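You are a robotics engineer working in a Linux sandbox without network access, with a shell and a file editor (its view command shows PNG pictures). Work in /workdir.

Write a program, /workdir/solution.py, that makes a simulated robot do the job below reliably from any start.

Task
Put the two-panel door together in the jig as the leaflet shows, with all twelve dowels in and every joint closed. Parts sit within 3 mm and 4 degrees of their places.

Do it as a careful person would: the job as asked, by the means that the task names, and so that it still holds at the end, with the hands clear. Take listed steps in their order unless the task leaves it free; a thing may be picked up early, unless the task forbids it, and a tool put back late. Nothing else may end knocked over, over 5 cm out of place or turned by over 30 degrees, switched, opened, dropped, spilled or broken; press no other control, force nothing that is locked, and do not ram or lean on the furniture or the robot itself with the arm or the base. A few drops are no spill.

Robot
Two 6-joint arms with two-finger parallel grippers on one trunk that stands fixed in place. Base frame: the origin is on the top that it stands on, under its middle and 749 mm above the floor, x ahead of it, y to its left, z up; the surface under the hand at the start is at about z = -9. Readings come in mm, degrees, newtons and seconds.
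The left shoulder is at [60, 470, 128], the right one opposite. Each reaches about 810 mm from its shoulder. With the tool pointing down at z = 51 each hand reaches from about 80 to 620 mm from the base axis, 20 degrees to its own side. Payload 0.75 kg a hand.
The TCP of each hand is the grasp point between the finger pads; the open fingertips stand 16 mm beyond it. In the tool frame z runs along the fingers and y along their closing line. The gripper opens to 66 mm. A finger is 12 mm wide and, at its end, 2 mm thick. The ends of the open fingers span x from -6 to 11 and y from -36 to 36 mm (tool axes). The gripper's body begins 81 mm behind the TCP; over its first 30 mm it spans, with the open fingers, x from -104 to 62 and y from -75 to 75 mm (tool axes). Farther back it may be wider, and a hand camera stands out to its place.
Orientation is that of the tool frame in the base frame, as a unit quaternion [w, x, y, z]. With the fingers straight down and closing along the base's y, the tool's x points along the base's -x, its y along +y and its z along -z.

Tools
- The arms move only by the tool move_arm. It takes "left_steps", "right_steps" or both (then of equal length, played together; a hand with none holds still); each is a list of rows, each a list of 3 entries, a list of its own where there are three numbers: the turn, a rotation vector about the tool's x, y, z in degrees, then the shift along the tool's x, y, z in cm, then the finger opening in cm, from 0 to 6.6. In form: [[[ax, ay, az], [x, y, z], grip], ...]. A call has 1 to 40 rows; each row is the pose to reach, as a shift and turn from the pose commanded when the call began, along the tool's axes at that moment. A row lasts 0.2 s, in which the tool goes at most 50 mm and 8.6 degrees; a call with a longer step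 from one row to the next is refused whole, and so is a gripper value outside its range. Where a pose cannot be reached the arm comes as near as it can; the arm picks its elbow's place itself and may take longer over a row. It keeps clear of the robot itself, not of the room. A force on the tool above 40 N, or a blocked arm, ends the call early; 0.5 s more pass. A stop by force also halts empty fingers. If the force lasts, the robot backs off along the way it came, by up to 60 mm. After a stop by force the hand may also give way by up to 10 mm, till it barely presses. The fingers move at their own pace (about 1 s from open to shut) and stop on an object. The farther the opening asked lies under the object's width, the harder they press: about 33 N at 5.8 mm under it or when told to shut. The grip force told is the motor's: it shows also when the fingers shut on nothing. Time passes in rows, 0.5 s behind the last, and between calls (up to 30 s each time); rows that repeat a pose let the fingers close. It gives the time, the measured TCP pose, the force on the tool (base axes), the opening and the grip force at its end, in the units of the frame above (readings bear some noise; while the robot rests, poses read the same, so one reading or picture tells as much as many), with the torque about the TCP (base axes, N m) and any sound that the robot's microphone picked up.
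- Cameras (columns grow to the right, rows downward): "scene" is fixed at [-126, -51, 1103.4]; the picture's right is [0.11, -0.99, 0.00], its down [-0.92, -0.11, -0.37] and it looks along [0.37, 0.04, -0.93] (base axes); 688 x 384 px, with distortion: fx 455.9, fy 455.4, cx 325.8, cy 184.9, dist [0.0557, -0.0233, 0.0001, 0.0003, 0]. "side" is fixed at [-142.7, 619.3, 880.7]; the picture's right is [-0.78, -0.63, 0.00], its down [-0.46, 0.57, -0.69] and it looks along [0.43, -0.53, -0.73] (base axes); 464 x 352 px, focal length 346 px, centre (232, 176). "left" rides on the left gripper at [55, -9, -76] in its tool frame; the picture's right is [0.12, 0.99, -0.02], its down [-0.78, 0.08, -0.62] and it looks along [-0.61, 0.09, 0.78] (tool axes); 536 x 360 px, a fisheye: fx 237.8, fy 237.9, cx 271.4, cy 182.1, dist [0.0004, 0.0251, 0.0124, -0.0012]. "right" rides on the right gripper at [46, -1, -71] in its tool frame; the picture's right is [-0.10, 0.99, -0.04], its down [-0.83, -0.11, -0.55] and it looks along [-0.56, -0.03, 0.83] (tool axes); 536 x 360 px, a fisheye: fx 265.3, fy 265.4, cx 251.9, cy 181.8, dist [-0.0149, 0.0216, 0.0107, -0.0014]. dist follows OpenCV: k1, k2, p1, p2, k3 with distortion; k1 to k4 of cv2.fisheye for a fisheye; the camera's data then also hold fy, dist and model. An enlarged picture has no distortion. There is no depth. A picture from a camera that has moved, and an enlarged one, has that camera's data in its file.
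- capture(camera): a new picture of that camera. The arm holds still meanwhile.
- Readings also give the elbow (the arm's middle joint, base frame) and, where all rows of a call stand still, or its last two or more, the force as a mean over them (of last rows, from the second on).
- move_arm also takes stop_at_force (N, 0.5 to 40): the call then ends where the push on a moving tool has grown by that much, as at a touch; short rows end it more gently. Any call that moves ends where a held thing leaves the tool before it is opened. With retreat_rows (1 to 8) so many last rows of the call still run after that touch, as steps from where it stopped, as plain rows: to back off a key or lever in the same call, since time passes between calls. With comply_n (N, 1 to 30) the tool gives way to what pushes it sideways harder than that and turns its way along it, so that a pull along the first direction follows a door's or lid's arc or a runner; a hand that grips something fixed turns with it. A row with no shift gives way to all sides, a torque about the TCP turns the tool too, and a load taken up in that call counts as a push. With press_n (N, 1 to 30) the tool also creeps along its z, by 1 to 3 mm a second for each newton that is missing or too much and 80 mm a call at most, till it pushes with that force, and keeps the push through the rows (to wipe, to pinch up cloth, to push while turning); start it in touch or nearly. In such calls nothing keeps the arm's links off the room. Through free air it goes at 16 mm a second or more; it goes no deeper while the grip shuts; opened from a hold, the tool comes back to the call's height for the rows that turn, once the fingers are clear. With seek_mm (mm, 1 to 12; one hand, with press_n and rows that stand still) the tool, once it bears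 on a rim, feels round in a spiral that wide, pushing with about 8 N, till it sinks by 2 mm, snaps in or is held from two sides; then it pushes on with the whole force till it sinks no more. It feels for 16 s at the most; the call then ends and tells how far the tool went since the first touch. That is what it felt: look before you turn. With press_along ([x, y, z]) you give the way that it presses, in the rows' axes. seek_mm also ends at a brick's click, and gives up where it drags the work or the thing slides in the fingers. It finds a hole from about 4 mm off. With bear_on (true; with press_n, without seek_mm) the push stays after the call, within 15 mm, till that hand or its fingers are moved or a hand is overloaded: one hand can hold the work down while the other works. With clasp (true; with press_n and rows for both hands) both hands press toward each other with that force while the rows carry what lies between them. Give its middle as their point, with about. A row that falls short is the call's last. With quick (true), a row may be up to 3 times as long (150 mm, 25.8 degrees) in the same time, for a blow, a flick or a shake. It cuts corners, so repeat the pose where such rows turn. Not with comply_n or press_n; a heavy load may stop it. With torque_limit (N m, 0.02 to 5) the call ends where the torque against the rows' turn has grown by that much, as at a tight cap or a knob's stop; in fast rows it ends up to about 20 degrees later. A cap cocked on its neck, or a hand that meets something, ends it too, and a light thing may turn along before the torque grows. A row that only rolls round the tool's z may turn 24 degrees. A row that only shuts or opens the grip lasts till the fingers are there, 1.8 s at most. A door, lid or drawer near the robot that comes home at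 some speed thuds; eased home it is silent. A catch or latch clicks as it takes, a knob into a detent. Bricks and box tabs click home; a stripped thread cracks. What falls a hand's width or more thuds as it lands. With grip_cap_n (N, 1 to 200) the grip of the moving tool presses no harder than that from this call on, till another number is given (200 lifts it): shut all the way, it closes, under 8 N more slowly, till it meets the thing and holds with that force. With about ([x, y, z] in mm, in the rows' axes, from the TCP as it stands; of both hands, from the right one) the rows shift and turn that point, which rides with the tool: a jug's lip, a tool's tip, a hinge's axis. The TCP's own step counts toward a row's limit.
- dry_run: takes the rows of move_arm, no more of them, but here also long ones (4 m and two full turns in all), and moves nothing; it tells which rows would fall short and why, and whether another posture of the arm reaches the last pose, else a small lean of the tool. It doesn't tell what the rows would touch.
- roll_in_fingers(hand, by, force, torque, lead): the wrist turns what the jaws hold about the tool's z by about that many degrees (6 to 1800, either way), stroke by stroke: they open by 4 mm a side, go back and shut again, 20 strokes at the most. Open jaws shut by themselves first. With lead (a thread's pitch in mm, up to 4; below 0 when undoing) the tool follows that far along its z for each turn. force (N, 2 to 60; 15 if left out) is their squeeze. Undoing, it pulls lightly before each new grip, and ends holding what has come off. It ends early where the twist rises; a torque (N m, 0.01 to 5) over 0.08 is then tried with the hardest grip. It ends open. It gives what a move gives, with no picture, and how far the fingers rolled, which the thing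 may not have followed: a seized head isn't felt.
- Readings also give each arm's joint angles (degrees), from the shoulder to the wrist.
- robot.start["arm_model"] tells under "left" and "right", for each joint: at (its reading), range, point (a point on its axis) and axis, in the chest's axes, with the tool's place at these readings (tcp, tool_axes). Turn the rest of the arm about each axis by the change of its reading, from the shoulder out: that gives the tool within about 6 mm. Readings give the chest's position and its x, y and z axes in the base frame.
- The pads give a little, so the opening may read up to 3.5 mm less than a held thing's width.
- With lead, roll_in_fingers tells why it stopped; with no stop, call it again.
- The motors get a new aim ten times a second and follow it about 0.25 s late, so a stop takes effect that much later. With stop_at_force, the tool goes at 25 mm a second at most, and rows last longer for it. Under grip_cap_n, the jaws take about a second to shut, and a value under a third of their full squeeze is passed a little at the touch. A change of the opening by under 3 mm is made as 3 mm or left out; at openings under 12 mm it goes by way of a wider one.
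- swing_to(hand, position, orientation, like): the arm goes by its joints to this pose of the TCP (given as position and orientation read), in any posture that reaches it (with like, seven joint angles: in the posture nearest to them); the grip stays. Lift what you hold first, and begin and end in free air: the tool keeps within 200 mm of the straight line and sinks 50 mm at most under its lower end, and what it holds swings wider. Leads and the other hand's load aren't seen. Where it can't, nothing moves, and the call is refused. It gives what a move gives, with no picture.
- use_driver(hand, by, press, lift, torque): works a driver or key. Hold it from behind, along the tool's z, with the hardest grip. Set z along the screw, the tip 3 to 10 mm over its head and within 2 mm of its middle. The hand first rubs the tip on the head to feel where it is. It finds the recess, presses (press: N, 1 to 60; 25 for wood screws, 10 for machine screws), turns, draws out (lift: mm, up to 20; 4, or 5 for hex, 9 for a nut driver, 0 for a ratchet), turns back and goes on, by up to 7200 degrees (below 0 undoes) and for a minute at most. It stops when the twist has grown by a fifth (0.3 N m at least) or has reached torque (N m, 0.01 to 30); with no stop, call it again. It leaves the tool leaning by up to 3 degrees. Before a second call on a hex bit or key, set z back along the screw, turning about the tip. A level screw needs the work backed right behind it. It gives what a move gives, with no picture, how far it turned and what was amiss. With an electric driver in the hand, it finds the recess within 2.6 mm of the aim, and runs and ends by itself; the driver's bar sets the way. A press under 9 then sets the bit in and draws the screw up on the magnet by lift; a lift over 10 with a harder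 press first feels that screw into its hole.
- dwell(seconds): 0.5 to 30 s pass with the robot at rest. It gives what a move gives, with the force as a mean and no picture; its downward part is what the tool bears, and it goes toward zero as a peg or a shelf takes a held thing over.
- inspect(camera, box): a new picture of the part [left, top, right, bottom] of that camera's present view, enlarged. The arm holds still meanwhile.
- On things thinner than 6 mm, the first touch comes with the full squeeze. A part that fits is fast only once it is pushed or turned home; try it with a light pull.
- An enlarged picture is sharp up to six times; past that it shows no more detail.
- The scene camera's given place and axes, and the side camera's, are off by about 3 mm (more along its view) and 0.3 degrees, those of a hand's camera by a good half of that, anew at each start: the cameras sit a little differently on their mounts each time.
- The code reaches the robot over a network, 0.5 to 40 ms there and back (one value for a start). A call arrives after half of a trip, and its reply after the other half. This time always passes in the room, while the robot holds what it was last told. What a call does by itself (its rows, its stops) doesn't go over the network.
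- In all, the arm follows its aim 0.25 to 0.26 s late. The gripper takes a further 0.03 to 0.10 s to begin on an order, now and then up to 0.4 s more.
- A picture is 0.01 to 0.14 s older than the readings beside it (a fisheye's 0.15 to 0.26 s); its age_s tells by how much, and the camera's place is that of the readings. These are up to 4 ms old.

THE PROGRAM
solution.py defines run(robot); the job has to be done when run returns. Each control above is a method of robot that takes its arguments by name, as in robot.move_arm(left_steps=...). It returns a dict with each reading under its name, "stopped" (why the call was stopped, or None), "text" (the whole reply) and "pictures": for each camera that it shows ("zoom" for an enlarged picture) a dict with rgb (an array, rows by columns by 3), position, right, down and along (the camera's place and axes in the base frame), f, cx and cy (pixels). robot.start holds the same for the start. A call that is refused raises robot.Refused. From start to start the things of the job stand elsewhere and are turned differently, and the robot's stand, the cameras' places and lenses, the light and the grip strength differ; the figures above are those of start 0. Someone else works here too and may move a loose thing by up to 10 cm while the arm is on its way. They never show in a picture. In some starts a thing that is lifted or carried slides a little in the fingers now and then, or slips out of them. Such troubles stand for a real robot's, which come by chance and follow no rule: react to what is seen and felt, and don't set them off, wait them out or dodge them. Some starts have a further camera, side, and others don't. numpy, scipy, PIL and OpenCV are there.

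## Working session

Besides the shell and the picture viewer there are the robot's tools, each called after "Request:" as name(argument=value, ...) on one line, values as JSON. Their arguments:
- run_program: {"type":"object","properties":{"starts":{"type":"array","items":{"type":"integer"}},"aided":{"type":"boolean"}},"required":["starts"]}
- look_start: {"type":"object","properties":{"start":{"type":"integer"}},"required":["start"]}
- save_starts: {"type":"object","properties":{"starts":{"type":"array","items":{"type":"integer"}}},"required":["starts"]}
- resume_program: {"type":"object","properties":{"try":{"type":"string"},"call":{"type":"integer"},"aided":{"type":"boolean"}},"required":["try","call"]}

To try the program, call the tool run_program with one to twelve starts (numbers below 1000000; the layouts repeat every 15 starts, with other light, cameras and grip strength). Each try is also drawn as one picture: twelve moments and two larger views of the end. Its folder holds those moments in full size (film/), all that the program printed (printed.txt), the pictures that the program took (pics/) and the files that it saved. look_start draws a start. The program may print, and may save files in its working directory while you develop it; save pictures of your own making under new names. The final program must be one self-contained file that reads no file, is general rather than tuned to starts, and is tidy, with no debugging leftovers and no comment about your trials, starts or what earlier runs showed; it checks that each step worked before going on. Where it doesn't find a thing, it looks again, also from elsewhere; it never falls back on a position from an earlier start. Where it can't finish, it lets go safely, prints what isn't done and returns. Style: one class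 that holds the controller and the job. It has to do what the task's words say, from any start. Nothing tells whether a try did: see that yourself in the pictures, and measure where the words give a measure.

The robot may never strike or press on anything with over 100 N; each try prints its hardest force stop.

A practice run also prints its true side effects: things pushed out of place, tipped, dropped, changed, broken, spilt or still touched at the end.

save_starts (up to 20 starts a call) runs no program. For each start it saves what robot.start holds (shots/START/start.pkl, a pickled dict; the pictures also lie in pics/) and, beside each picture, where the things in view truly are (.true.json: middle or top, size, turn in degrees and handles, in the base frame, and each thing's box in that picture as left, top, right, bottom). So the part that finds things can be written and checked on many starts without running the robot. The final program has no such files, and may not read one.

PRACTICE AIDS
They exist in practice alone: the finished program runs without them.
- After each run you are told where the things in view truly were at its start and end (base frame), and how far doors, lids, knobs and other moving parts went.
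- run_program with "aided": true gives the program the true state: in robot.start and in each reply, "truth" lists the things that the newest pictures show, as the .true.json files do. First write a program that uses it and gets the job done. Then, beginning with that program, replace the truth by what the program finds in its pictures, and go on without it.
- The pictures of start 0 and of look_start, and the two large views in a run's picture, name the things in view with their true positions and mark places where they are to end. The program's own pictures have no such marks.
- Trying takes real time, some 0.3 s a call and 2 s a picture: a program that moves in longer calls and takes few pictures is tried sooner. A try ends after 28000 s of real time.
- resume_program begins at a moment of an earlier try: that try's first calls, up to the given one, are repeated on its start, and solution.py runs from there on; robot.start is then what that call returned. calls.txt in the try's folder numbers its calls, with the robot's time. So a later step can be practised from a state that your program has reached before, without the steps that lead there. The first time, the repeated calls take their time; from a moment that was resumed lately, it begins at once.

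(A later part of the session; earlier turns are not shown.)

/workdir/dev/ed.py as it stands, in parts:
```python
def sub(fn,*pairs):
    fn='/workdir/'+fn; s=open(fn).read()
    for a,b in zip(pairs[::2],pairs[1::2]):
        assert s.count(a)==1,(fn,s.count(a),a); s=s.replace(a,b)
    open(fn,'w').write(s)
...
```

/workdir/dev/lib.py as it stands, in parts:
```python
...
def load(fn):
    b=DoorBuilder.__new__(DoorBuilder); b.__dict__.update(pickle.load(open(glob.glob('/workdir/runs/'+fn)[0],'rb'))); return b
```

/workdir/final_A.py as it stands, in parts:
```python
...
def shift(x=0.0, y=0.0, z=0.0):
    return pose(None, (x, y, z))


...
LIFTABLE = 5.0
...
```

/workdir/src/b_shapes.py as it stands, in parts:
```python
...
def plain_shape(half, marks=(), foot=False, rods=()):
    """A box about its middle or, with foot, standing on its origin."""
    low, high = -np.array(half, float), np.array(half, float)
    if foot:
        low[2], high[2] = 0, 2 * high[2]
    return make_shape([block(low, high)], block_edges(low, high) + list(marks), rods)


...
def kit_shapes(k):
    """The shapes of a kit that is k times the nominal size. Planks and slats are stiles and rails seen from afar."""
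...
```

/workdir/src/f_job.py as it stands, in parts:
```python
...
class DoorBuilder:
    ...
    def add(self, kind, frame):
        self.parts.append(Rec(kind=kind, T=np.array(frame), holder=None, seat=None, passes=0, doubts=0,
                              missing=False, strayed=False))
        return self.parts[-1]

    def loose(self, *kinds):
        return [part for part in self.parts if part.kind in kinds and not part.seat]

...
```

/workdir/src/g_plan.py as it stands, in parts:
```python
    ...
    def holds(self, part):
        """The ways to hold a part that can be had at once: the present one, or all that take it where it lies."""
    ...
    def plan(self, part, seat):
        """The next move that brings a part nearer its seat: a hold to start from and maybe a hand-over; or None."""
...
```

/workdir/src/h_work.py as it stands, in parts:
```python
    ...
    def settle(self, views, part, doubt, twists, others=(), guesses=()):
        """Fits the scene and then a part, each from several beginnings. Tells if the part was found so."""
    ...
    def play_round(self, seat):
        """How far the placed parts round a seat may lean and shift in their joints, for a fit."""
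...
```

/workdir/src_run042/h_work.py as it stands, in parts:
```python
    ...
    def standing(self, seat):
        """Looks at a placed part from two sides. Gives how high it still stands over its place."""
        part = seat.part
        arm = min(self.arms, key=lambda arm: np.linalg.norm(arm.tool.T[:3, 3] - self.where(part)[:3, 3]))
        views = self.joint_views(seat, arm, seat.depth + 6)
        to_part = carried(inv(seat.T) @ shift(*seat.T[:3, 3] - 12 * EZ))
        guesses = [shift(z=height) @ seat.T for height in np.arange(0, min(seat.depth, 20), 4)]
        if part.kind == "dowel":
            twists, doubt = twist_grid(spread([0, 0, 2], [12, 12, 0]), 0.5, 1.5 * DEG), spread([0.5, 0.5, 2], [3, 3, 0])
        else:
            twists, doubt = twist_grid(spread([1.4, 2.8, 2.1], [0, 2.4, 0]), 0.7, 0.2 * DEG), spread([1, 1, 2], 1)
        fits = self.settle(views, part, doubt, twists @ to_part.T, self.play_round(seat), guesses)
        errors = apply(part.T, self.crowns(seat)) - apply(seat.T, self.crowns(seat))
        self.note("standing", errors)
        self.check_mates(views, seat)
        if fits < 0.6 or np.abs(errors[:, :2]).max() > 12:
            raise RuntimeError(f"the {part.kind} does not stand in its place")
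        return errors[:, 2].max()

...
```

```bash
cd /workdir && cat src/h_work.py
```

```text
    # ------------------------------------------------------------ fine moves

    @staticmethod
    def joints(arm, tool):
        q = joints_for(arm, tool, 7 * DEG)
        if q is None:
            raise RuntimeError(f"the {arm.name} hand cannot reach its aim")
        return q

    def glide(self, arm, tool, step=12):
        """Moves the tool along a straight line, as far as the arm reaches."""
        twist = twist_between(arm.tool.T, tool)
        shares = np.linspace(0, 1, int(np.linalg.norm(twist[:3]) / 10) + 2)[1:]
        path = [arm.q] + [joints_for(arm, twisted(arm.tool.T, twist * share), 7 * DEG) for share in shares]
        path = list(itertools.takewhile(lambda q: q is not None, path))
        if len(path) <= len(shares) / 2 + 0.5:
            raise RuntimeError(f"the {arm.name} hand cannot reach its aim")
        self.follow(arm, path, lambda q: step)

    @staticmethod
    def check_near(arm, tool):
        if (np.abs(twist_between(arm.tool.T, tool)) > spread(2 * STANDOFF, 22)).any():
            raise RuntimeError(f"the {arm.name} hand is too far from its aim")

    def approach(self, arm, tool, step=12):
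        """Glides the last bit of the way to a pose and learns how the arm strays there."""
        self.check_near(arm, tool)
        self.glide(arm, tool, step)
        self.learn(arm, self.joints(arm, tool))

    def nudge(self, arm, tool, tolerance):
        """Corrects the resting arm till its pads are within the tolerance of their aim."""
        goal, extra = self.joints(arm, tool), np.zeros(6)
        for attempt in range(8):
            error = np.linalg.norm((apply(arm.tool.T, PAD) - apply(tool, PAD)) * [1, 1, 0.6])
            if error < tolerance * (1 + 0.15 * attempt):
                return
            extra = np.clip(extra + 0.3 * (goal - arm.q), -0.5 * DEG, 0.5 * DEG)
            self.play(arm, self.aims(arm, [goal]) + extra)

    def stir(self, arm, tool, heights, radius=0.0, push=0.0, wring=(0, 0, 0)):
        """Takes the tool through these heights over a pose while it circles, or turns to and fro once by wring.

        Gives how far from that pose the held part, or else the fingertips, end up.
        """
        point = arm.held.T[:3, 3] if arm.held else FINGERTIP
        centre, rows = apply(tool, point), []
        for row, height in enumerate(heights, 1):
            moved = shift(*rz(1.1 * row) @ EX * radius * (row < len(heights)) + centre + height * EZ)
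            swing = np.multiply(wring, np.sin(2 * np.pi * row / len(heights)))
            poses = [moved @ pose(turn(swing * share)) @ shift(*-centre) @ tool for share in (1, 0.6, 0.3, 0)]
            reachable = (frame for frame in poses if joints_for(arm, frame, 4 * DEG) is not None)
            rows.append(self.joints(arm, next(reachable, poses[-1])))
        arm.overloaded = self.play(arm, self.aims(arm, rows, -push * EZ))
        self.note("stir", arm, apply(arm.tool.T, point) - centre, push)
        return apply(arm.tool.T, point) - centre

    def rehearse(self, arm, tool, height):
        """Comes down to a little over a pose, as it will come down on it, to learn how the arm strays."""
        now = (apply(arm.tool.T, PAD) - apply(tool, PAD))[2]
        self.stir(arm, tool, np.r_[np.linspace(now, height + 2.5, 4)[1:], np.linspace(height + 2, height, 6)], 0.5)
        self.learn(arm, self.joints(arm, shift(z=height) @ tool))

    def strokes(self, arm, tool, most, enough, wring=(0, 0, 0), way=-1):
        """Moves the tool down (or up) to a pose with as much force as it takes; yields after each stroke.

        It also ends where the tool has come to a stand close to that pose.
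        """
        lefts, force, steer = [(tool[2, 3] - arm.tool.T[2, 3]) * way], 2.0, np.zeros(3)
        while lefts[-1] > enough and force <= most:
            heights = way * (min(lefts[-1] + 1, 3.5) * np.r_[0.5, np.ones(11 if np.any(wring) else 1)] - lefts[-1])
            offset = self.stir(arm, shift(*steer) @ tool, heights, 0, -way * force, wring) + steer
            lefts.append(-way * offset[2])
            at_stop = len(lefts) > 5 and lefts[-3] - lefts[-1] < 0.25 and lefts[-1] < min(lefts[2] - 1, 3.2)
            if arm.overloaded or at_stop or abs(arm.force[2]) > 34 or np.hypot(*offset[:2]) > 5:
                return
            force += min(1.5 + force / 4, 4.5, (38 - abs(arm.force[2])) / 2.5) * (lefts[-2] - lefts[-1] < 1.5)
            steer = np.clip(steer - 0.5 * offset * [1, 1, 0], -6, 6)
            yield

    def drive(self, arm, tool, most, enough=0.5, **manner):
        """Makes strokes till they end. Gives the way that is left."""
        list(self.strokes(arm, tool, most, enough, **manner))
        return abs(tool[2, 3] - arm.tool.T[2, 3])

    @staticmethod
    def wring(arm):
        """The twist, with a little rocking, that frees a pinched dowel in a tight hole."""
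        axes = arm.tool.T[:3, :3]
        return (axes[2, 2] ** 2 * 18 * EZ + 1.5 * np.cross(EZ, axes[:, 1])) * DEG

    def set_grip(self, arm, gap):
        if gap != arm.grip:
            arm.grip = gap
            self.play(arm, [arm.aim] * 2)

    # ------------------------------------------------------------ measuring

    def around(self, middle, half):
        return middle + (np.array(list(itertools.product((-1, 1), repeat=3))) * half) @ self.jig.T[:3, :3].T

    def measure(self, views, free, reaches, only=None, seek=0.0):
        """Fits parts to the views, and with them the door's lean and the small errors that the arms have just here."""
        tools = [view.chain[0] for view in views] + [arm.tool for arm in self.arms if arm.held]
        free = list({id(tool): (tool, spread(0.7, 0.12), tool.T) for tool in tools}.values()) + list(free)
        if self.steps[0].done:
            free.append((self.door, spread([0.6, 0.2, 0.2], [0.5, 0.03, 0.06]), self.upright))
        for view in views if seek else []:
            slips = twist_grid(spread([seek, seek, 0], 0), 0.5, 1) @ carried(view.chain[1].T).T
            search([self.staged(view)], view.chain[0], slips, 3, only)
        fit([self.staged(view) for view in views], free, reaches, only)
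        for arm in self.arms:
            arm.base = arm.tool.T @ inv(links(arm, arm.q).tool) @ arm.base

    def settle(self, views, part, doubt, twists, others=(), guesses=()):
        """Fits the scene and then a part, each from several beginnings. Tells if the part was found so."""
        rest = [other for other in self.parts if other is not part]
        nodes = [view.chain[0] for view in views] + [arm.tool for arm in self.arms] + [self.door, part]
        nodes += [entry[0] for entry in others]
        views = [self.staged(view) for view in views]
        before, start, results = [link.T for link in nodes], part.T, []
        for lean, seek in ((1.2, 1.5), (0, 4), (1.2, 0)):
            restore(nodes, before)
            search(views, self.door, twist_grid(spread(0, [lean * self.steps[0].done, 0, 0]), 1, 0.06 * DEG), 6, rest)
            self.measure(views, others, (6, 4, 2) if lean and seek else (10, 8, 4, 2), rest, seek)
            trials = []
            for guess, candidates in [(start, twists[:1]), (start, twists)] + [(guess, twists) for guess in guesses]:
                part.T = guess
                search(views, part, candidates, 4, [part])
                fit(views, [(part, doubt)], (12, 6, 3), [part])
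                trials.append((agreement(views, part) - 0.04 * (len(candidates) > 1), part.T))
            part.T = max(trials, key=lambda trial: trial[0])[1]
            self.measure(views, [(part, doubt)] + list(others), (4, 2))
            merit = (agreement(views, part) + 2 * np.mean([agreement([view], credit=0.5) for view in views])) / 3
            results.append((merit, [link.T for link in nodes], [arm.base for arm in self.arms]))
            if merit > 0.93:
                break
        _, frames, (self.left.base, self.right.base) = max(results, key=lambda result: result[0])
        restore(nodes, frames)
        self.note("settled", views, part, start, results)
        found = agreement(views, part) > 0.62
        part.T = part.T if found else start
        return found

    def settle_in_hand(self, views, part, others=()):
        """Fits a held part, which may have slid between the pads or pivoted about them, by a little or by much."""
        to_part = carried(inv(part.T) @ shift(*PAD))
        step, angle = (0.5, 1.5 * DEG) if part.kind == "dowel" else (1.0, 0.4 * DEG)
        twists = twist_grid(spread([9 * step, 0, 9 * step], [0, 12, 0]), step, angle) @ to_part.T
        doubt = to_part * spread([2, 0.4, 2], [1, 3, 1])
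        if not (self.setbacks or part.strayed) and self.settle(views, part, doubt, twists, others):
            return
        slips = [pose(ry(swing * DEG), PAD) @ shift(*-PAD) for swing in range(-88, 89, 22)]
        slips += list(poses_of(twist_grid(spread([1, 0, 1], 0), 1, 1)[1:] * 17 * step))
        if part.kind != "dowel":
            views = views + [self.bird_view(self.corners([part], 50))]
        if not self.settle(views, part, doubt, twists, others, [slip @ part.T for slip in slips]):
            raise RuntimeError(f"the {part.kind} has shifted in the fingers")

    def own_view(self, arm, part):
        if part.kind == "dowel":
            return self.look(arm, self.around(self.where(part)[:3, 3] - 8 * EZ, [20, 20, 28]), 110)
        return self.look_ahead(arm)

    def watch(self, arm, points, before, lengthwise, slant=22, extra=()):
        """Looks at points with a free hand at about this slant, across the earlier lines of sight and a direction."""
        middle, ways = points.mean(axis=0), []
        sights = [unit(chained(view.chain)[:3, 3] - middle) for view in before]
        for bearing, rise in itertools.product(range(0, 360, 15), (slant - 10, slant + 3, slant + 18)):
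            way = rz(bearing * DEG) @ ry(-rise * DEG) @ EX
            alike = max([0.0] + [abs(way @ sight) for sight in sights])
            ways.append((way, ((rise - slant) / 30) ** 2 + 3 * alike ** 4 + 1.5 * (way @ lengthwise) ** 8))
        nearest = 1.25 * np.linalg.norm(points - middle, axis=1).max()
        q = self.viewpoint(arm, points, ways, [far for far in (150, 220, 300, 400) if far > min(nearest, 350)], extra)
        if q is None:
            return []
        self.set_grip(arm, WIDE_OPEN)
        try:
            self.travel(arm, q)
        except RuntimeError as trouble:
            print(f"One look is left out: {trouble}.")
            return []
        return [self.look(arm, points, 90)]

    # ------------------------------------------------------------ taking and passing parts

    def close_on(self, arm, part, grasp):
        """Shuts the fingers that stand round a part and counts it as held."""
        frame = self.where(part)
        self.nudge(arm, frame @ grasp.T, 0.8 if part.kind == "dowel" else 1.2)
        self.set_grip(arm, 0.0)
        if not self.is_gripping(arm, grasp):
            raise RuntimeError(f"the {part.kind} is not in the fingers")
        self.adopt(arm, part, self.where(part))
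        arm.grasp = grasp

    @staticmethod
    def adopt(arm, part, frame):
        """Counts a part as held; the pads have centred and squared it."""
        in_hand = inv(arm.tool.T) @ frame
        across = in_hand[1, :3] * [1, 1, 0] if part.kind == "dowel" else np.round(in_hand[1, :3])
        in_hand = pose(turn(np.cross(in_hand[:3, :3] @ unit(across), EY))) @ in_hand
        in_hand[1, 3] = 0
        if part.holder:
            part.holder.held = None
        part.T, part.holder, arm.held = in_hand, arm, part

    def last_look(self, arm, part):
        """Makes sure that a part is still there now that the hand has come."""
        twists = twist_grid(resting_spread(part.T, 5, 0, 0, 0), 0.5, 1)
        self.vouch(part, self.settle([self.own_view(arm, part)], part, resting_spread(part.T, 2, 0.7, 1.5, 1), twists))

    def take(self, arm, part, grasp):
        """Comes down on a part and shuts the fingers."""
        up = (self.where(part) @ grasp.T)[2, :3] * [1, 0, 1]
        self.set_grip(arm, opened(grasp.width))
        self.make_way(arm, self.joints(arm, self.where(part) @ grasp.T), 40)
        self.travel(arm, self.joints(arm, self.where(part) @ grasp.T @ shift(*up * grasp.rise)))
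        self.last_look(arm, part)
        self.approach(arm, self.where(part) @ grasp.T @ shift(*up * (grasp.rise - 20)))
        self.glide(arm, self.where(part) @ grasp.T, 6)
        self.close_on(arm, part, grasp)

    def pick(self, arm, part, grasp):
        self.take(arm, part, grasp)
        start = arm.tool.T
        if part.kind == "dowel":
            self.glide(arm, shift(z=8) @ start, 4)
            stuck = arm.tool.T[2, 3] < start[2, 3] + 4
            if stuck and self.drive(arm, shift(z=16) @ start, 20, 1, wring=self.wring(arm), way=1) > 5:
                raise RuntimeError("the dowel does not come out")
        self.glide(arm, shift(z=STANDOFF) @ start, 8)

    def withdraw(self, arm, part):
        """Opens the fingers and draws them off a part, back or up as there is room."""
        self.set_grip(arm, opened(arm.grasp.width))
        boxes, start = self.obstacles(arm, skip=[part]), arm.tool.T
        up, back = EZ * arm.grasp.rise, -start[:3, 2] * arm.grasp.back
        ways = [back] if part.holder else [back, up + 0.3 * back] if part.seat and part.kind != "dowel" else [0.7 * up]

        def room(way):
            path = [joints_for(arm, shift(*way * share) @ start, 7 * DEG) for share in (0.5, 1)]
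            return min(-99 if q is None else min(clearance(arm, q, arm.gap, boxes), 5) for q in path)

        self.glide(arm, shift(*max(ways, key=room)) @ start, 9)

    def install(self, part, seat):
        """Counts a loose part as standing in a seat. A rail takes the dowels in its top along."""
        part.seat, seat.part = seat, part
        if seat.kind in RAILS and self.is_covered(seat):
            seat.sway.T = inv(self.door.T) @ part.T @ inv(seat.T)
        part.T = inv(self.door.T @ seat.sway.T) @ part.T

    def let_go(self, arm, seat=None):
        """Leaves the held part where it is, without strain in the arm."""
        part = arm.held
        self.play(arm, self.aims(arm, [arm.q]))
        part.T, part.holder, arm.held = self.where(part), None, None
        if seat:
            self.install(part, seat)
        self.withdraw(arm, part)

    def set_aside(self, part):
        """Lays a stile down so far from the jig that a hand can take it even when the door stands."""
        lying = inv(self.jig.T) @ part.T
        flat = max((rx(np.pi / 2) @ twin[:3, :3] for twin in HALF_TURNS), key=lambda axes: np.sum(axes * lying[:3, :3]))
        goal = self.jig.T @ pose(flat, (np.clip(lying[0, 3], -50, 50), np.copysign(ASIDE, lying[1, 3]), 9 * self.scale))
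        hold = self.hold_for(part, goal)
        self.take(hold.arm, part, hold.grasp)
        self.glide(hold.arm, shift(z=8) @ hold.arm.tool.T, 5)
        self.glide(hold.arm, shift(z=8) @ goal @ inv(part.T), 6)
< truncated lines 273-283 >
...lf.joints(taker, self.where(part) @ take.T @ shift(z=-take.back)))
        self.settle_in_hand([self.own_view(arm, part) for arm in self.arms], part)
        self.approach(taker, self.where(part) @ take.T @ shift(z=14 - take.back))
        self.glide(taker, self.where(part) @ take.T, 8)
        self.close_on(taker, part, take)
        self.withdraw(giver, part)

    # ------------------------------------------------------------ fitting parts

    def mates(self, seat):
        """The filled seats that a seat's part will touch, but for the bottom stile."""
        return [other for other in self.steps[1:] if other.part and other is not seat
                and (np.abs(other.T - seat.T)[:3, 3] < (HALVES[seat.kind] + HALVES[other.kind]) * self.scale + 1).all()]

    def is_covered(self, seat):
        """Whether later parts have been set on a seat's part."""
        others = self.mates(seat) if seat.number else self.steps
        return any(other.part and other.number > seat.number for other in others)

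    def foot_of(self, seat):
        """Turns a twist about a seat's joint with the bottom stile into one of its sway."""
        return carried(shift(seat.T[0, 3], 0, 2 * STILE[2] * self.scale))

    def play_round(self, seat):
        """How far the placed parts round a seat may lean and shift in their joints, for a fit."""
        near = {other.number: other for mate in self.mates(seat)
                for other in [mate] + self.mates(mate) if other is not seat}
        free = []
        for other in near.values():
            if other.kind == "dowel":
                free.append((other.part, spread([0.15, 0.15, 1], [1.5, 1.5, 0]), other.T))
            else:
                play = self.foot_of(other) * spread([1.2 if other.kind == "panel" else 0.25, 0.25, 0.3], 0.6)
                free.append((other.sway, play, np.eye(4) if other.done else other.sway.T))
        return free

    def mouth(self, seat, height):
        """A seat's pose for a part that is still this high: it follows the tops of its mates as they lean."""
        level = seat.T[2, 3] - HALVES[seat.kind][2] * self.scale + seat.depth
        mates = [mate for mate in self.mates(seat) if mate.kind == "dowel" or seat.kind != "stile"]
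        if not mates:
            return seat.T
        spots = np.array([((seat if seat.kind == "dowel" else mate).T[0, 3], 0, level) for mate in mates])
        moves = np.array([apply(mate.sway.T @ mate.part.T @ inv(mate.T), spot) - spot
                          for mate, spot in zip(mates, spots)])
        moves *= np.clip(height / seat.depth, 0, 1) if seat.T[2, 3] < 150 else 1
        levers = spots[:, 0] - seat.T[0, 3]
        yaw = levers @ moves[:, 1] / (levers @ levers + 100)
        return pose(rz(yaw) @ seat.T[:3, :3], seat.T[:3, 3] + moves.mean(axis=0))

    def over(self, seat, part, height):
        """The tool's pose when it holds its part at this height over a seat."""
        return shift(z=height) @ self.door.T @ self.mouth(seat, height) @ inv(part.T)

    def joint_views(self, seat, arm, height, extra=()):
        """Pictures, from two sides, of the foot of a part at this height over its seat and of what it goes onto."""
        half = HALVES[seat.kind] * self.scale
        foot = seat.T[:3, 3] + EZ * (height - half[2])
        spots = [self.around(apply(self.door.T, foot), [half[0] + 15, 10, 25])] * 2
        if seat.kind == "stile":
            places = (0.9, -0.9) if seat is self.steps[0] else (0.9, 0.9, 0, -0.9, -0.9)
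            spots = [self.around(apply(self.door.T, foot + EX * x * half[0]), [40, 10, 30]) for x in places]
            spots.sort(key=lambda spot: abs(spot[0, 1] - np.copysign(500, self.other(arm).tool.T[1, 3])))
        views = [self.own_view(arm, seat.part or arm.held)]
        for spot in spots:
            views += self.watch(self.other(arm), spot, views[-1:], self.jig.T[:3, 0], extra=extra)
        return views

    def feet(self, part, seat):
        """The two ends of the edge of a part that goes in first, in the part's frame."""
        return np.array([(-1, 0, -seat.T[2, 2]), (1, 0, -seat.T[2, 2])]) * HALVES[part.kind] * self.scale

    def is_started(self, part, seat):
        """Whether a part stands over a seat and has both feet below the rim."""
        feet, frame = self.feet(part, seat), inv(self.door.T) @ self.where(part)
        errors = apply(frame, feet) - apply(seat.T, feet)
        self.note("feet", errors[:, 2] - seat.depth)
        square = (frame * seat.T)[:3, 2 * (part.kind == "dowel"):3].sum(axis=0).min() > 0.93
        return square and errors[:, 2].max() < seat.depth - 1.4 and np.hypot(*errors.mean(axis=0)[:2]) < 5

    def feel_in(self, part, seat, radius):
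        """Feels for the way in with a held part. Gives how deep the hand has sunk.

        The top stile pivots in the fingers, so its middle has to sink deeper before both ends are in.
        """
        arm, rim, enough = part.holder, self.over(seat, part, seat.depth), 7.7 if seat is self.steps[-1] else 3.5
        self.approach(arm, shift(z=7) @ rim, 4)
        self.rehearse(arm, rim, 4)
        height = self.stir(arm, rim, np.r_[3, 2, np.linspace(1.3, -2.5, 12), -3.5, -4.5], radius)[2]
        for push in (1, 1) if part.kind == "panel" else (1, 3, 6):
            if -enough < height < 0.4 - 0.25 * push:
                height = self.stir(arm, rim, np.full(7, max(-enough - 1.5, height - 5)), 1.0, push)[2]
        return -height

    def put(self, part, seat):
        """Lines a held part up over its seat, starts it into its joint and pushes it in."""
        arm = part.holder
        part.T = part.T @ inv(self.set_down(arm, self.grasp_of(part), seat, self.obstacles(arm, alone=True))[1])
        self.travel(arm, self.joints(arm, self.over(seat, part, seat.depth + HOVER)))
        path = arm_bodies(arm, self.joints(arm, self.over(seat, part, 0)), arm.gap)
        for attempt in range(8):
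            views = self.joint_views(seat, arm, seat.depth + 6, path)
            self.settle_in_hand(views, part, self.play_round(seat))
            self.check_mates(views, seat)
            if self.is_started(part, seat):
                return self.push_in(part, seat)
            depth = self.feel_in(part, seat, 0.5 + 0.15 * attempt)
            if depth < 1:
                depth = self.feel_in(part, seat, 0.9 + 0.15 * attempt)
            if depth < 1:
                self.glide(arm, self.over(seat, part, seat.depth + 5), 5)
            elif depth > 3.5 and part.kind == "dowel":
                return self.push_in(part, seat)
        raise RuntimeError(f"the {part.kind} does not go in")

    def check_mates(self, views, seat):
        for mate in self.mates(seat):
            self.note("mate", agreement(views, mate.part, 4))
            self.vouch(mate.part, agreement(views, mate.part, 4) > 0.5)

    def push_in(self, part, seat):
        """Pushes a started part as far as the fingers can and lets go."""
        arm, home = part.holder, self.over(seat, part, 0)
        if part.kind == "panel":
            self.glide(arm, self.over(seat, part, 8), 6)
        if part.kind == "dowel":
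            lowest = (apply(home, FINGERTIP) - apply(self.door.T, seat.T[:3, 3]))[2] - 5.5 * abs(home[2, 0])
            short = max(3.5 + seat.depth - DOWEL[2] * self.scale - lowest, 1.0)
            self.drive(arm, shift(z=short - 1) @ home, 13, 1.0, wring=self.wring(arm))
        else:
            self.drive(arm, home, 10, 1.0)
        self.let_go(arm, seat)

    def tamping_pose(self, arms, point, part, extra=()):
        """The arm and tool pose that best set the shut fingertips on a point of a part from above."""
        options = []
        for arm in arms:
            boxes = self.obstacles(arm, [part], extra, alone=True)
            for tilt in np.array([0, 10, -10, 20, -20, 30, -30, 40, -40]) * DEG:
                tip = FINGERTIP - EX * 4.5 * np.sign(tilt)
                tools = [pose(rz(yaw) @ DOWN @ ry(tilt), point) @ shift(*-tip) for yaw in np.arange(12) * np.pi / 6]
                cost, index = self.cheapest(arm, tools, 0, 25, boxes)
                cost += 2 * abs(tilt) + np.linalg.norm(arm.tool.T[:3, 3] - point) / 1500
                options.append(Rec(cost=cost, arm=arm, tool=tools[index], tip=tip))
        return min(options, key=lambda option: option.cost)

    def crowns(self, seat):
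        """The spots on which to press a placed part, in its frame. A rail that leans is pressed on its higher side."""
        slant = np.clip(40 * self.where(seat.part)[2, 0], -0.7, 0.7) * (seat.kind in RAILS)
        places = (0.75, -0.75) if seat.kind == "stile" else (slant,)
        return np.array([(x, 0, seat.T[2, 2]) for x in places]) * HALVES[seat.kind] * self.scale

    def tamp(self, seat, most, enough):
        """Presses a placed part down with shut fingers; a stile takes a hand at each end."""
        spots = self.crowns(seat)
        points, goals = apply(self.where(seat.part), spots), apply(self.upright @ seat.T, spots)
        choices = [self.arms] if len(spots) == 1 else [[arm] for arm in self.arms]
        presses = [self.tamping_pose(arms, point, seat.part) for arms, point in zip(choices, points)]
        if any(press.cost == np.inf for press in presses):
            raise RuntimeError(f"no hand can press on the {seat.kind}")
        for press in presses:
            self.set_grip(press.arm, 0.0)
            self.make_way(press.arm, self.joints(press.arm, press.tool), 30)
            self.travel(press.arm, self.joints(press.arm, shift(z=20) @ press.tool))
            self.measure([self.own_view(press.arm, seat.part)], [], (10, 8, 4, 2), seek=3)
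        for press in presses:
            self.approach(press.arm, shift(z=14) @ press.tool)
            for height in (7, 4):
                self.rehearse(press.arm, press.tool, height)
            self.stir(press.arm, press.tool, [3, 2, 1, 0, -1, -2])
        list(itertools.zip_longest(*[self.strokes(press.arm, shift(*goal - point - EZ) @ press.tool, most, enough)
                                     for press, point, goal in zip(presses, points, goals)]))
        seat.pressed = True
        for share in (0.3, 0.0)[-len(presses):]:
            for press in presses:
                self.play(press.arm, self.aims(press.arm, [press.arm.q], -most * share * EZ))
        for press in presses:
            self.glide(press.arm, shift(z=25) @ press.arm.tool.T)

    def standing(self, seat):
        """Looks at a placed part from two sides. Gives how far its top is off: along the door, through it and up."""
        part, is_rod = seat.part, seat.kind == "dowel"
        arm = min(self.arms, key=lambda arm: np.linalg.norm(arm.tool.T[:3, 3] - self.where(part)[:3, 3]))
        views = self.joint_views(seat, arm, seat.depth + 6)
        to_part = carried(inv(seat.T) @ shift(*seat.T[:3, 3] - 12 * EZ))
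        guesses = [shift(z=height) @ seat.T for height in np.arange(0, min(seat.depth, 20), 4)]
        if is_rod:
            twists, doubt = twist_grid(spread([0, 0, 2], [12, 12, 0]), 0.5, 1.5 * DEG), spread([0.5, 0.5, 2], [3, 3, 0])
        else:
            twists, doubt = twist_grid(spread([1.4, 2.8, 2.1], [0, 2.4, 0]), 0.7, 0.2 * DEG), spread([1, 1, 2], 1)
            seat.sway.T, part.T = np.eye(4), seat.sway.T @ part.T
        fits, crowns = self.settle(views, part, doubt, twists @ to_part.T, self.play_round(seat), guesses), self.crowns(seat)
        in_door, in_jig = (apply(frame, crowns) - apply(seat.T, crowns)
                           for frame in (part.T, inv(self.upright) @ self.where(part)))
        if not is_rod:
            seat.sway.T, part.T = part.T @ inv(seat.T), seat.T
        self.vouch(part, fits)
        self.note("standing", np.c_[in_jig[:, :2], in_door[:, 2]])
        if seat.kind in ("dowel", "panel"):
            self.check_mates(views, seat)
        return *np.abs(in_jig[:, :2]).max(axis=0), in_door[:, 2].max()

    def straighten(self, seat):
        """Takes a part that stands askew and brings it upright. What is joined to it may come along."""
        part, goal = seat.part, shift(z=max(seat.height, 0)) @ self.upright @ seat.T
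        hold = self.hold_for(part, goal, [mate.part for mate in self.mates(seat)])
        self.take(hold.arm, part, hold.grasp)
        self.glide(hold.arm, goal @ inv(part.T), 3)
        self.nudge(hold.arm, goal @ inv(part.T), 0.8)
        self.let_go(hold.arm, seat)
        seat.pressed, seat.rightings = False, seat.rightings + 1
        self.review()

    def press_home(self, seat):
        """Looks how far a placed part is in and, if need be, presses it on or brings it upright."""
        before, is_last = seat.height, seat is self.steps[-1]
        along, through, seat.height = self.standing(seat)
        askew = max(along, through) / 2.3 if is_last else max(along / 2, through / 4.5) * (seat.kind in RAILS)
        askew /= 1 + seat.rightings / (10 if is_last else 3)
        if seat.kind == "dowel" and seat.depth - seat.height < (10 if before - seat.height > 1.5 else 5.5):
            hold = self.hold_for(seat.part, shift(z=5) @ self.door.T @ seat.T)
            self.take(hold.arm, seat.part, hold.grasp)
            self.push_in(seat.part, seat)
        elif askew > (1 if seat.pressed else np.inf if is_last else 3):
            self.straighten(seat)
        elif seat.height > (3 if self.is_covered(seat) else 1.7 if seat.kind == "dowel" else 0.8):
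            self.tamp(seat, 34, 0.8)
        elif (is_last or askew > 1) and not seat.pressed:
            self.tamp(seat, 19 if is_last else 30, -3)
        else:
            seat.done = True

    def off_jig(self, part):
        return abs(apply(inv(self.jig.T), part.T[:3, 3])[1])

    def advance(self, seat):
        """Makes the next move toward filling a seat. A part that has strayed is used first, as it may be in the way."""
        held = [arm.held for arm in self.arms if arm.held]
        if held and (seat.part or held[0].kind != seat.kind):
            return self.put_back(held[0])
        if seat.part:
            return self.press_home(seat)
        stiles = sorted(self.loose("stile"), key=self.off_jig)
        spares = stiles if seat.kind == "stile" else self.loose(seat.kind)
        for part in held or sorted(spares, key=lambda part: not part.strayed):
            plan = self.plan(part, seat)
            cramped = [stile for stile in stiles if stile is not part and self.off_jig(stile) < ASIDE - 8]
            if plan and held:
                return self.hand_over(part, plan.take, plan.frame) if plan.take else self.put(part, seat)
            if plan and cramped and seat.kind in ("stile", "twin") and not part.strayed:
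                return self.set_aside(cramped[0])
            if plan:
                return self.pick(plan.start.arm, part, plan.start.grasp)
            if (part.kind == "stile" or part.strayed) and not held:
                return self.work_free(part)
        raise RuntimeError(f"no grasp gets the {seat.kind} to its place")
```

```bash
cd /workdir && cat src/g_plan.py; cat dev/stocks.py | head -40
```

```text
    # ------------------------------------------------------------ choosing grasps

    def grasps(self, arm, kind):
        half = HALVES[kind] * self.scale
        boxes, out = boxed([(plain_shape(half), np.eye(4))]), []
        for grasp in grasp_fan(kind, half, self.scale):
            hand = hand_of(arm, grasp.width)
            if distances(apply(grasp.T, hand.points[hand.pads > 0]), boxes).min() > 9:
                out.append(grasp)
        return out

    def cheapest(self, arm, tools, gap, rise, boxes, least=1.0):
        """Of these tool poses, the cost and index of the one that is best come down to from rise above.

        After setbacks the costs are blurred, so that other ways get their turn.
        """
        options = []
        for index, tool in enumerate(tools):
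            ends = [joints_for(arm, shift(z=height) @ tool, 4 * DEG * (least < 1)) for height in (0, rise)]
            if ends[0] is not None and ends[1] is not None and reach_of(*ends) < 100 + 3 * rise:
                blur = self.rng.uniform(0, min(self.setbacks, 3) / 2)
                cost = 3 * max(strain(arm, q) for q in ends) + 0.02 * (ends[0][3:] ** 2).sum()
                options.append((cost + blur, index, ends))
        best = (np.inf, 0)
        for cost, index, (low, high) in sorted(options, key=lambda option: option[0]):
            room = np.inf
            for share in (0, 0.3, 1):
                if room > least and cost < best[0]:
                    room = min(room, clearance(arm, low + (high - low) * share, gap, boxes))
            if least < room < np.inf:
                best = min(best, (cost + 2 / max(room, 1) + max(1 - room, 0) / 2, index))
        return best

    def set_down(self, arm, grasp, seat, boxes):
        """The cost of setting a part into its seat with this grasp, and the symmetry to use."""
        short = 3.0 * (seat.kind == "dowel")
        tools = [shift(z=short) @ self.door.T @ seat.T @ twin @ grasp.T for twin in SYMMETRIES[seat.kind]]
        cost, index = self.cheapest(arm, tools, opened(grasp.width), seat.depth + HOVER - short, boxes, grasp.least)
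        if seat.kind == "dowel":
            cost = 1.5 * cost + 4 * (1 + tools[index][2, 2])
        elif cost < np.inf:
            away = joints_for(arm, tools[index] @ shift(z=-grasp.back))
            cost += 8 * (away is None or clearance(arm, away, opened(grasp.width), boxes) < 22 + 3 * grasp.least)
        return cost + 2 * grasp.cost, SYMMETRIES[seat.kind][index]

    @staticmethod
    def grasp_of(part):
        """The grasp in which a part is held. It has to do with less room than one that can still be chosen."""
        return changed(part.holder.grasp, T=inv(part.T), cost=0, least=-3.0 * (part.kind == "dowel"))

    def meeting(self, part, holds):
        """The cost and pose of the best place to pass a part between two (arm, grasp) holds."""
        holds = sorted(holds, key=lambda hold: hold[0].name)
        options = []
        for frame in meeting_poses(*[grasp.T for _, grasp in holds]):
            angles = [joints_for(arm, frame @ grasp.T @ shift(z=-back))
                      for arm, grasp in holds for back in (0, grasp.back)]
            if all(q is not None for q in angles) and max(reach_of(*angles[:2]), reach_of(*angles[2:])) < 260:
                wrists = sum(0.02 * (q[3:] ** 2).sum() for q in angles[::2])
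                pivoting = sum((np.cross(grasp.T[:3, 3] + 10 * grasp.T[:3, 2], frame[2, :3]) @ grasp.T[:3, 1]
                                * WEIGHTS[part.kind] / 60) ** 2 for _, grasp in holds)
                strains = sum(strain(self.arms[index // 2], q) for index, q in enumerate(angles))
                options.append((strains / 2 + wrists + pivoting + frame[2, 3] / 1000, frame, angles))
        boxes = self.obstacles(holds[0][0], skip=[part], alone=True, wary=True)
        for cost, frame, angles in sorted(options, key=lambda option: option[0])[:30]:
            if all(clearance(arm, near, opened(grasp.width), boxes, self.load_points(part, inv(grasp.T))) > 22
                   and clearance(arm, back, opened(grasp.width), boxes) > 18
                   for (arm, grasp), near, back in zip(holds, angles[::2], angles[1::2])):
                return cost, frame
        return np.inf, None

    def relays(self, part, starts, goals):
        """Ways to pass a part from a start hold to a goal hold of the other arm, the cheap ones first."""
        pairs = [(start.cost + goal.cost, start, goal)
                 for start in starts for goal in goals if start.arm is not goal.arm]
        for cost, start, goal in sorted(pairs, key=lambda pair: pair[0])[:3000]:
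            takes = [changed(goal.grasp, T=twin @ goal.grasp.T) for twin in SYMMETRIES[part.kind]]
            takes = [take for take in takes if take.T[:3, 2] @ start.grasp.T[:3, 2] < 0.6]
            for take in sorted(takes, key=lambda take: take.T[:3, 2] @ start.grasp.T[:3, 2]
                               + 0.3 * abs(take.T[:3, 1] @ start.grasp.T[:3, 1]))[:4]:
                room = hands_apart(start.arm, start.grasp, goal.arm, take)
                if room > (2 if part.kind == "dowel" else 10):
                    effort, frame = self.meeting(part, [(start.arm, start.grasp), (goal.arm, take)])
                    if frame is not None:
                        yield Rec(cost=cost + effort + 2 + 5 / (room + 5), start=start, take=take, frame=frame)

    def holds(self, part):
        """The ways to hold a part that can be had at once: the present one, or all that take it where it lies."""
        if part.holder:
            return [Rec(arm=part.holder, grasp=self.grasp_of(part), cost=0)]
        # A fallen dowel is taken from straight above, and the fingertips may come to rest on what it lies on.
        found, fallen = [], part.kind == "dowel" and abs(self.where(part)[2, 2]) < 0.7
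        own = boxed([(self.shapes[part.kind], self.where(part))])
        for arm in self.arms:
            boxes = self.obstacles(arm, skip=[part], alone=True)
            for grasp in self.grasps(arm, part.kind):
                tools = [self.where(part) @ twin @ grasp.T for twin in SYMMETRIES[part.kind]]
                tools = [tool for tool in tools if tool[2, 2] < (-0.94 if fallen else -0.4)
                         and distances([apply(tool, FINGERTIP) + grasp.rise * EZ], own).min() > 8]
                raised = [shift(z=5 * fallen) @ tool for tool in tools]
                cost, index = self.cheapest(arm, raised, opened(grasp.width), grasp.rise, boxes, grasp.least)
                if cost < np.inf:
                    hold = changed(grasp, T=inv(self.where(part)) @ tools[index], least=1.0)
                    found.append(Rec(arm=arm, grasp=hold, cost=cost + grasp.cost))
        return found

    def hold_for(self, part, goal, along=()):
        """The best hold with which one hand moves a part, and those that come along, to a pose close by."""
        holds = self.holds(part)
        for hold in holds:
            boxes = self.obstacles(hold.arm, skip=[part, *along], alone=True)
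            hold.cost += self.cheapest(hold.arm, [goal @ hold.grasp.T], opened(hold.grasp.width), STANDOFF, boxes)[0]
        if all(hold.cost == np.inf for hold in holds):
            raise RuntimeError(f"no hand can get at the {part.kind}")
        return min(holds, key=lambda hold: hold.cost)

    def plan(self, part, seat):
        """The next move that brings a part nearer its seat: a hold to start from and maybe a hand-over; or None."""
        starts, goals, spares, plans = [hold for hold in self.holds(part) if hold.grasp.cost < LIFTABLE], [], [], []
        for arm in self.arms:
            boxes = self.obstacles(arm, skip=[part], alone=True)
            plans += [Rec(cost=start.cost + self.set_down(arm, start.grasp, seat, boxes)[0], start=start, take=None)
                      for start in starts if start.arm is arm]
            for grasp in self.grasps(arm, part.kind):
                if grasp.cost < LIFTABLE:
                    spares.append(Rec(arm=arm, grasp=grasp, cost=grasp.cost + 10))
                    goals.append(Rec(arm=arm, grasp=grasp, cost=self.set_down(arm, grasp, seat, boxes)[0]))
        goals = [goal for goal in goals if goal.cost < np.inf]
        plans = [plan for plan in plans if plan.cost < np.inf]
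        if not plans or min(plan.cost for plan in plans) > 3 + 4 * part.passes:
            plans += itertools.islice(self.relays(part, starts, goals), 6)
        if not plans and goals:
            plans += itertools.islice(self.relays(part, starts, spares), 6)
        return min(plans, key=lambda plan: plan.cost, default=None)

    def seats(self):
        """The leaflet's steps.

        A seat has a pose in the door, a depth and a sway, which a rail shares with its top dowels.
        """
        outer, rail, pin = np.mean(HOLES[1:]), 2 * STILE[2] + RAIL[2], DOWEL[2]
        holes = (HOLES[0], -HOLES[0], HOLES[2], HOLES[1], -HOLES[1], -HOLES[2])
        steps = [("stile", 0, STILE[2], JIG_TOP - JIG_FLOOR, None)]
        steps += [("dowel", x, rail - RAIL[2], pin, None) for x in holes]
        steps += [("twin", 0, rail, pin, None)]
        steps += [("rail", -outer, rail, pin, None), ("rail", outer, rail, pin, rz(np.pi))]
        steps += [("panel", x, rail - RAIL[2] - GROOVE_DEPTH + PANEL[2], 2 * RAIL[2] + GROOVE_DEPTH, None)
                  for x in (outer / 2, -outer / 2)]
        steps += [("dowel", x, rail + RAIL[2] + pin - RAIL_HOLE, RAIL_HOLE, None) for x in holes]
        steps += [("stile", 0, 2 * rail - STILE[2], 2 * pin - RAIL_HOLE, rx(np.pi))]
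        seats = [Rec(kind=kind, T=pose(rotation, np.array([x, 0, z]) * self.scale), depth=depth * self.scale,
                     number=number, sway=node(np.eye(4)), part=None, height=np.inf, moves=0, rightings=0,
                     pressed=False, done=False)
                 for number, (kind, x, z, depth, rotation) in enumerate(steps)]
        for seat in seats[12:18]:
            seat.sway = min(seats[7:10], key=lambda under: abs(under.T - seat.T)[0, 3]).sway
        return seats
import sys,glob,re; sys.path.insert(0,'dev')
from lib import *
B=[]
for d in sorted(glob.glob('runs/065_*')+glob.glob('runs/053_*')+glob.glob('runs/054_*')):
    n=min(int(re.findall(r'ck_(\d+)',f)[0]) for f in glob.glob(d+'/ck_*'))
    b=load(d[5:]+'/ck_%d.pkl'%n); b.shapes=kit_shapes(b.scale); B.append(b); b.n=int(d[-3:])
    pts=np.concatenate([b.load_points(p,p.T) for p in b.parts if p.kind in('rail','twin','panel','stile')] or [np.zeros((1,3))])
    bod=[(s,[node(f)]) for a in b.arms for s,f in arm_bodies(a,b.mirrored(a,PARKED),66)]
```

```bash
cd /workdir && python3 - <<'E'
import sys; sys.path.insert(0,'dev')
from ed import *
sub('src/h_work.py','''        fits, crowns = self.settle(views, part, doubt, twists @ to_part.T, self.play_round(seat), guesses), self.crowns(seat)
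''','''        fits = self.settle(views, part, doubt, twists @ to_part.T, self.play_round(seat), guesses)
        crowns = self.crowns(seat)
''')
E
cat >> dev/lib.py <<'E'
def ready(fn):
    b=load(fn); b.shapes=kit_shapes(b.scale); b.note=lambda *a:0; b.__dict__.setdefault('setbacks',0)
    for p in b.parts: p.__dict__.update({**dict(doubts=0,missing=False,strayed=False,home=p.T),**vars(p)})
    for i,t in enumerate(b.steps): t.number=i; t.moves=0; t.rightings=0
    for a in b.arms: a.__dict__.setdefault('snags',[])
    return b
E
cat > dev/chk_dowels.py <<'E'
import sys,glob,re; sys.path.insert(0,'dev')
from lib import *
seen=set()
for d in sorted(glob.glob('runs/065_*')+glob.glob('runs/053_*')+glob.glob('runs/054_*')):
    k=int(re.findall(r'start(\d+)',d)[0])
    if (k%15)%2!=int(sys.argv[1]) or k%15 in seen: continue
    seen.add(k%15)
    n=min(int(re.findall(r'ck_(\d+)',f)[0]) for f in glob.glob(d+'/ck_*'))
    b=ready(d[5:]+'/ck_%d.pkl'%n)
    out=[]
    ds=b.loose('dowel')
    if not ds: seen.discard(k%15); continue
    for p in ds:
        h=[x for x in b.holds(p) if x.grasp.cost<LIFTABLE]
        out.append('%d(%.1f)'%(len(h),min([x.cost for x in h]+[99])))
    print(k%15,len(ds),np.mean([p.T[:2,3] for p in ds],axis=0).round(),*out,flush=True)
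E
(python3 dev/chk_dowels.py 0 > /tmp/a0 2>&1 & python3 dev/chk_dowels.py 1 >/tmp/a1 2>&1; wait); cat /tmp/a0 /tmp/a1
```

```text
6 12 [ 256. -378.] 8(0.3) 7(0.3) 7(0.3) 8(0.5) 7(0.6) 6(0.4) 7(0.3) 7(0.3) 8(0.3) 6(0.3) 7(0.3) 6(0.4)
8 12 [ 259. -370.] 8(0.3) 8(0.3) 8(0.3) 8(0.4) 8(0.6) 6(0.4) 7(0.3) 7(0.3) 8(0.3) 7(0.3) 7(0.3) 6(0.4)
14 12 [ 235. -385.] 7(0.3) 7(0.3) 7(0.5) 6(0.6) 7(0.8) 6(0.6) 8(0.3) 7(0.3) 7(0.3) 6(0.3) 7(0.5) 6(0.4)
0 12 [ 232. -368.] 8(0.3) 7(0.4) 7(0.4) 6(0.5) 6(0.6) 6(0.6) 8(0.3) 7(0.3) 7(0.3) 7(0.4) 7(0.4) 6(0.4)
4 12 [ 211. -316.] 11(0.3) 9(0.3) 7(0.3) 7(0.5) 5(0.6) 6(0.6) 9(0.3) 7(0.3) 7(0.3) 7(0.3) 7(0.6) 6(0.5)
10 12 [ 262. -296.] 10(0.3) 8(0.3) 9(0.3) 8(0.3) 8(0.3) 7(0.3) 9(0.3) 7(0.3) 8(0.3) 8(0.3) 7(0.3) 7(0.3)
12 12 [ 306. -328.] 9(0.3) 8(0.3) 8(0.3) 8(0.3) 8(0.3) 7(0.3) 7(0.3) 7(0.3) 8(0.3) 8(0.3) 7(0.3) 6(0.3)
2 12 [ 258. -375.] 8(0.3) 8(0.3) 7(0.3) 8(0.5) 8(0.6) 6(0.4) 7(0.3) 7(0.3) 8(0.3) 6(0.3) 7(0.3) 6(0.4)
7 12 [ 233. -386.] 7(0.3) 7(0.3) 7(0.5) 6(0.5) 7(0.6) 6(0.6) 8(0.3) 7(0.3) 7(0.3) 6(0.4) 7(0.5) 6(0.4)
11 12 [ 210. -348.] 8(0.3) 7(0.3) 7(0.6) 4(0.6) 6(0.7) 4(0.8) 9(0.3) 6(0.3) 6(0.3) 6(0.6) 6(0.6) 5(0.5)
1 12 [ 213. -333.] 9(0.3) 8(0.3) 7(0.3) 7(0.5) 6(0.6) 6(0.7) 9(0.3) 7(0.3) 6(0.3) 7(0.3) 6(0.6) 6(0.5)
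3 12 [ 219. -332.] 9(0.3) 7(0.3) 7(0.3) 7(0.5) 6(0.6) 4(0.7) 7(0.3) 7(0.3) 6(0.3) 7(0.3) 6(0.6) 6(0.4)
13 12 [ 220. -345.] 9(0.3) 7(0.3) 7(0.3) 7(0.6) 7(0.6) 5(0.7) 7(0.3) 7(0.3) 6(0.3) 7(0.3) 6(0.6) 6(0.5)
5 12 [ 194. -332.] 9(0.3) 8(0.3) 7(0.3) 5(0.6) 4(1.2) 2(1.3) 9(0.3) 7(0.3) 5(0.3) 5(0.4) 5(0.6) 6(0.7)
9 12 [ 304. -348.] 8(0.3) 8(0.3) 8(0.3) 8(0.3) 8(0.3) 7(0.3) 8(0.3) 7(0.3) 7(0.3) 6(0.3) 7(0.3) 6(0.3)
```

```bash
cd /workdir && cat > /tmp/c1.py <<'E'
import sys,glob,re; sys.path.insert(0,'dev')
from lib import *
b=ready('065_start170/ck_587.pkl')
b.waists=[(plain_shape(half), shift(*arm.shoulder[:2], 70)) for arm in b.arms for half in ((72, 72, 80), (88, 40, 62), (40, 88, 62))]
print([ (t.number) for t in b.steps if not t.part][:2], b.right.shoulder)
for p in b.loose('dowel'):
    t0=time.time()
    h=[x for x in b.holds(p) if x.grasp.cost<LIFTABLE]
    pl=b.plan(p,b.steps[6])
    print(p.T[:3,3].round(),len(h),pl and (round(pl.cost,1),pl.start.arm.name,pl.take is not None, (p.T@pl.start.grasp.T)[:3,[0,2]].T.round(2).tolist()),round(time.time()-t0,1))
E
python3 /tmp/c1.py; sed -n 60,125p src/f_job.py
```

```text
[6, 7] [  60. -470.  128.]
[ 172. -401.   16.] 3 (np.float64(3.1), 'right', False, [[-0.5, -0.71, 0.5], [-0.29, -0.41, -0.87]]) 0.6
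[ 216. -262.   16.] 9 (np.float64(0.8), 'right', False, [[-0.57, -0.82, 0.0], [0.0, -0.0, -1.0]]) 0.5
[ 214. -290.   16.] 8 (np.float64(1.1), 'right', False, [[-0.08, -0.96, 0.26], [-0.02, -0.26, -0.97]]) 0.5
[ 211. -319.   16.] 7 (np.float64(1.1), 'right', False, [[-0.08, -0.96, 0.26], [-0.02, -0.26, -0.97]]) 0.5
[ 209. -347.   16.] 7 (np.float64(1.2), 'right', False, [[-0.55, -0.79, 0.26], [-0.15, -0.21, -0.97]]) 0.5
[ 206. -375.   16.] 5 (np.float64(1.8), 'right', False, [[0.79, -0.55, -0.26], [-0.21, 0.15, -0.97]]) 0.5
[ 204. -404.   16.] 5 (np.float64(1.6), 'right', False, [[-0.79, 0.55, 0.26], [-0.21, 0.15, -0.97]]) 0.5

    def vouch(self, part, fits):
        """Raises if the pictures don't bear a part's pose out; the second time running, it counts as missing."""
        part.doubts = 0 if fits else part.doubts + 1
        if part.doubts > 1:
            self.mislay(part)
        if not fits:
            raise RuntimeError(f"a {part.kind} is not where it was")

    def furnish(self, yaw, extras):
        """Lists what the arms must keep off: the table, the walls, their own feet and the camera's pole."""
        wall = pose(rz(yaw), self.right.shoulder) @ shift(0, -102 - 100 * abs(np.sin(yaw)) - 200, 0)
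        self.room = [(plain_shape((900, 900, 50)), shift(300, 0, self.table - 50)),
                     (plain_shape((30, 30, 900)), shift()), (plain_shape((50, 50, 40)), shift()),
                     (plain_shape((130, 130, 100)), shift(0, 0, 820)),
                     (plain_shape((900, 200, 900)), wall), (plain_shape((900, 200, 900)), shift(300, 900, 0)),
                     (plain_shape((200, 900, 900)), shift(890, 0, 0))] + extras
        self.room += [(plain_shape((150, 102, 14)), shift(12, arm.shoulder[1], 6)) for arm in self.arms]
        self.waists = [(plain_shape(half), shift(*arm.shoulder[:2], 70))
                       for arm in self.arms for half in ((72, 72, 80), (88, 40, 62), (40, 88, 62))]

    def obstacles(self, arm, skip=(), extra=(), alone=False, wary=False):
        """The boxes that an arm must keep off.

        With alone, the other arm and its load are left out. With wary, it keeps twice as far from door and robot.
        """
        sturdy, frail = list(self.room), self.waists + list(extra)
        for part in self.parts:
            if part.holder is not arm and not (alone and part.holder) and not any(part is other for other in skip):
                frames = [part.T, part.last] if part.missing else [self.where(part)]
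                group = frail if part.seat or part.missing else sturdy
                group += [(self.shapes[part.kind], frame) for frame in frames]
        if not alone:
            frail += arm_bodies(self.other(arm), self.other(arm).q, self.other(arm).gap)
        return boxed(sturdy, frail) if wary else boxed(sturdy + frail)

    def load_points(self, part, in_hand):
        return apply(in_hand, skin(self.shapes[part.kind].solids[0], 18))

    def load_of(self, arm):
        return self.load_points(arm.held, arm.held.T) if arm.held else None

    # ------------------------------------------------------------ moving

    def read(self, reply):
        for arm in self.arms:
            arm.read = read_joints(arm, reply)
            arm.gap = reply[arm.name + "_finger_gap"]
            arm.force = np.array(reply.get(arm.name + "_mean force", reply[arm.name + "_ft_force"]))
        self.apply_offsets()

    def apply_offsets(self):
        for arm in self.arms:
            arm.q = arm.read + arm.offsets
            tool = links(arm, arm.q).tool
            if arm.tool is None or np.abs(twist_between(arm.tool.T, tool) / spread(0.12, 0.07)).max() > 1:
                arm.tool = node(tool)

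    def lose_aims(self):
        """Guesses the aims of arms that merely hold their places, as both do at the start and after any stop."""
        for arm in self.arms:
            arm.aim, arm.wear = arm.read - sag(links(arm, arm.read)), np.inf

    def anchor(self, arm, aim):
        """Gives the arm an aim close by in base coordinates. Rows build on the last aim, so its errors add up."""
        tool = links(arm.nominal, aim).tool
```

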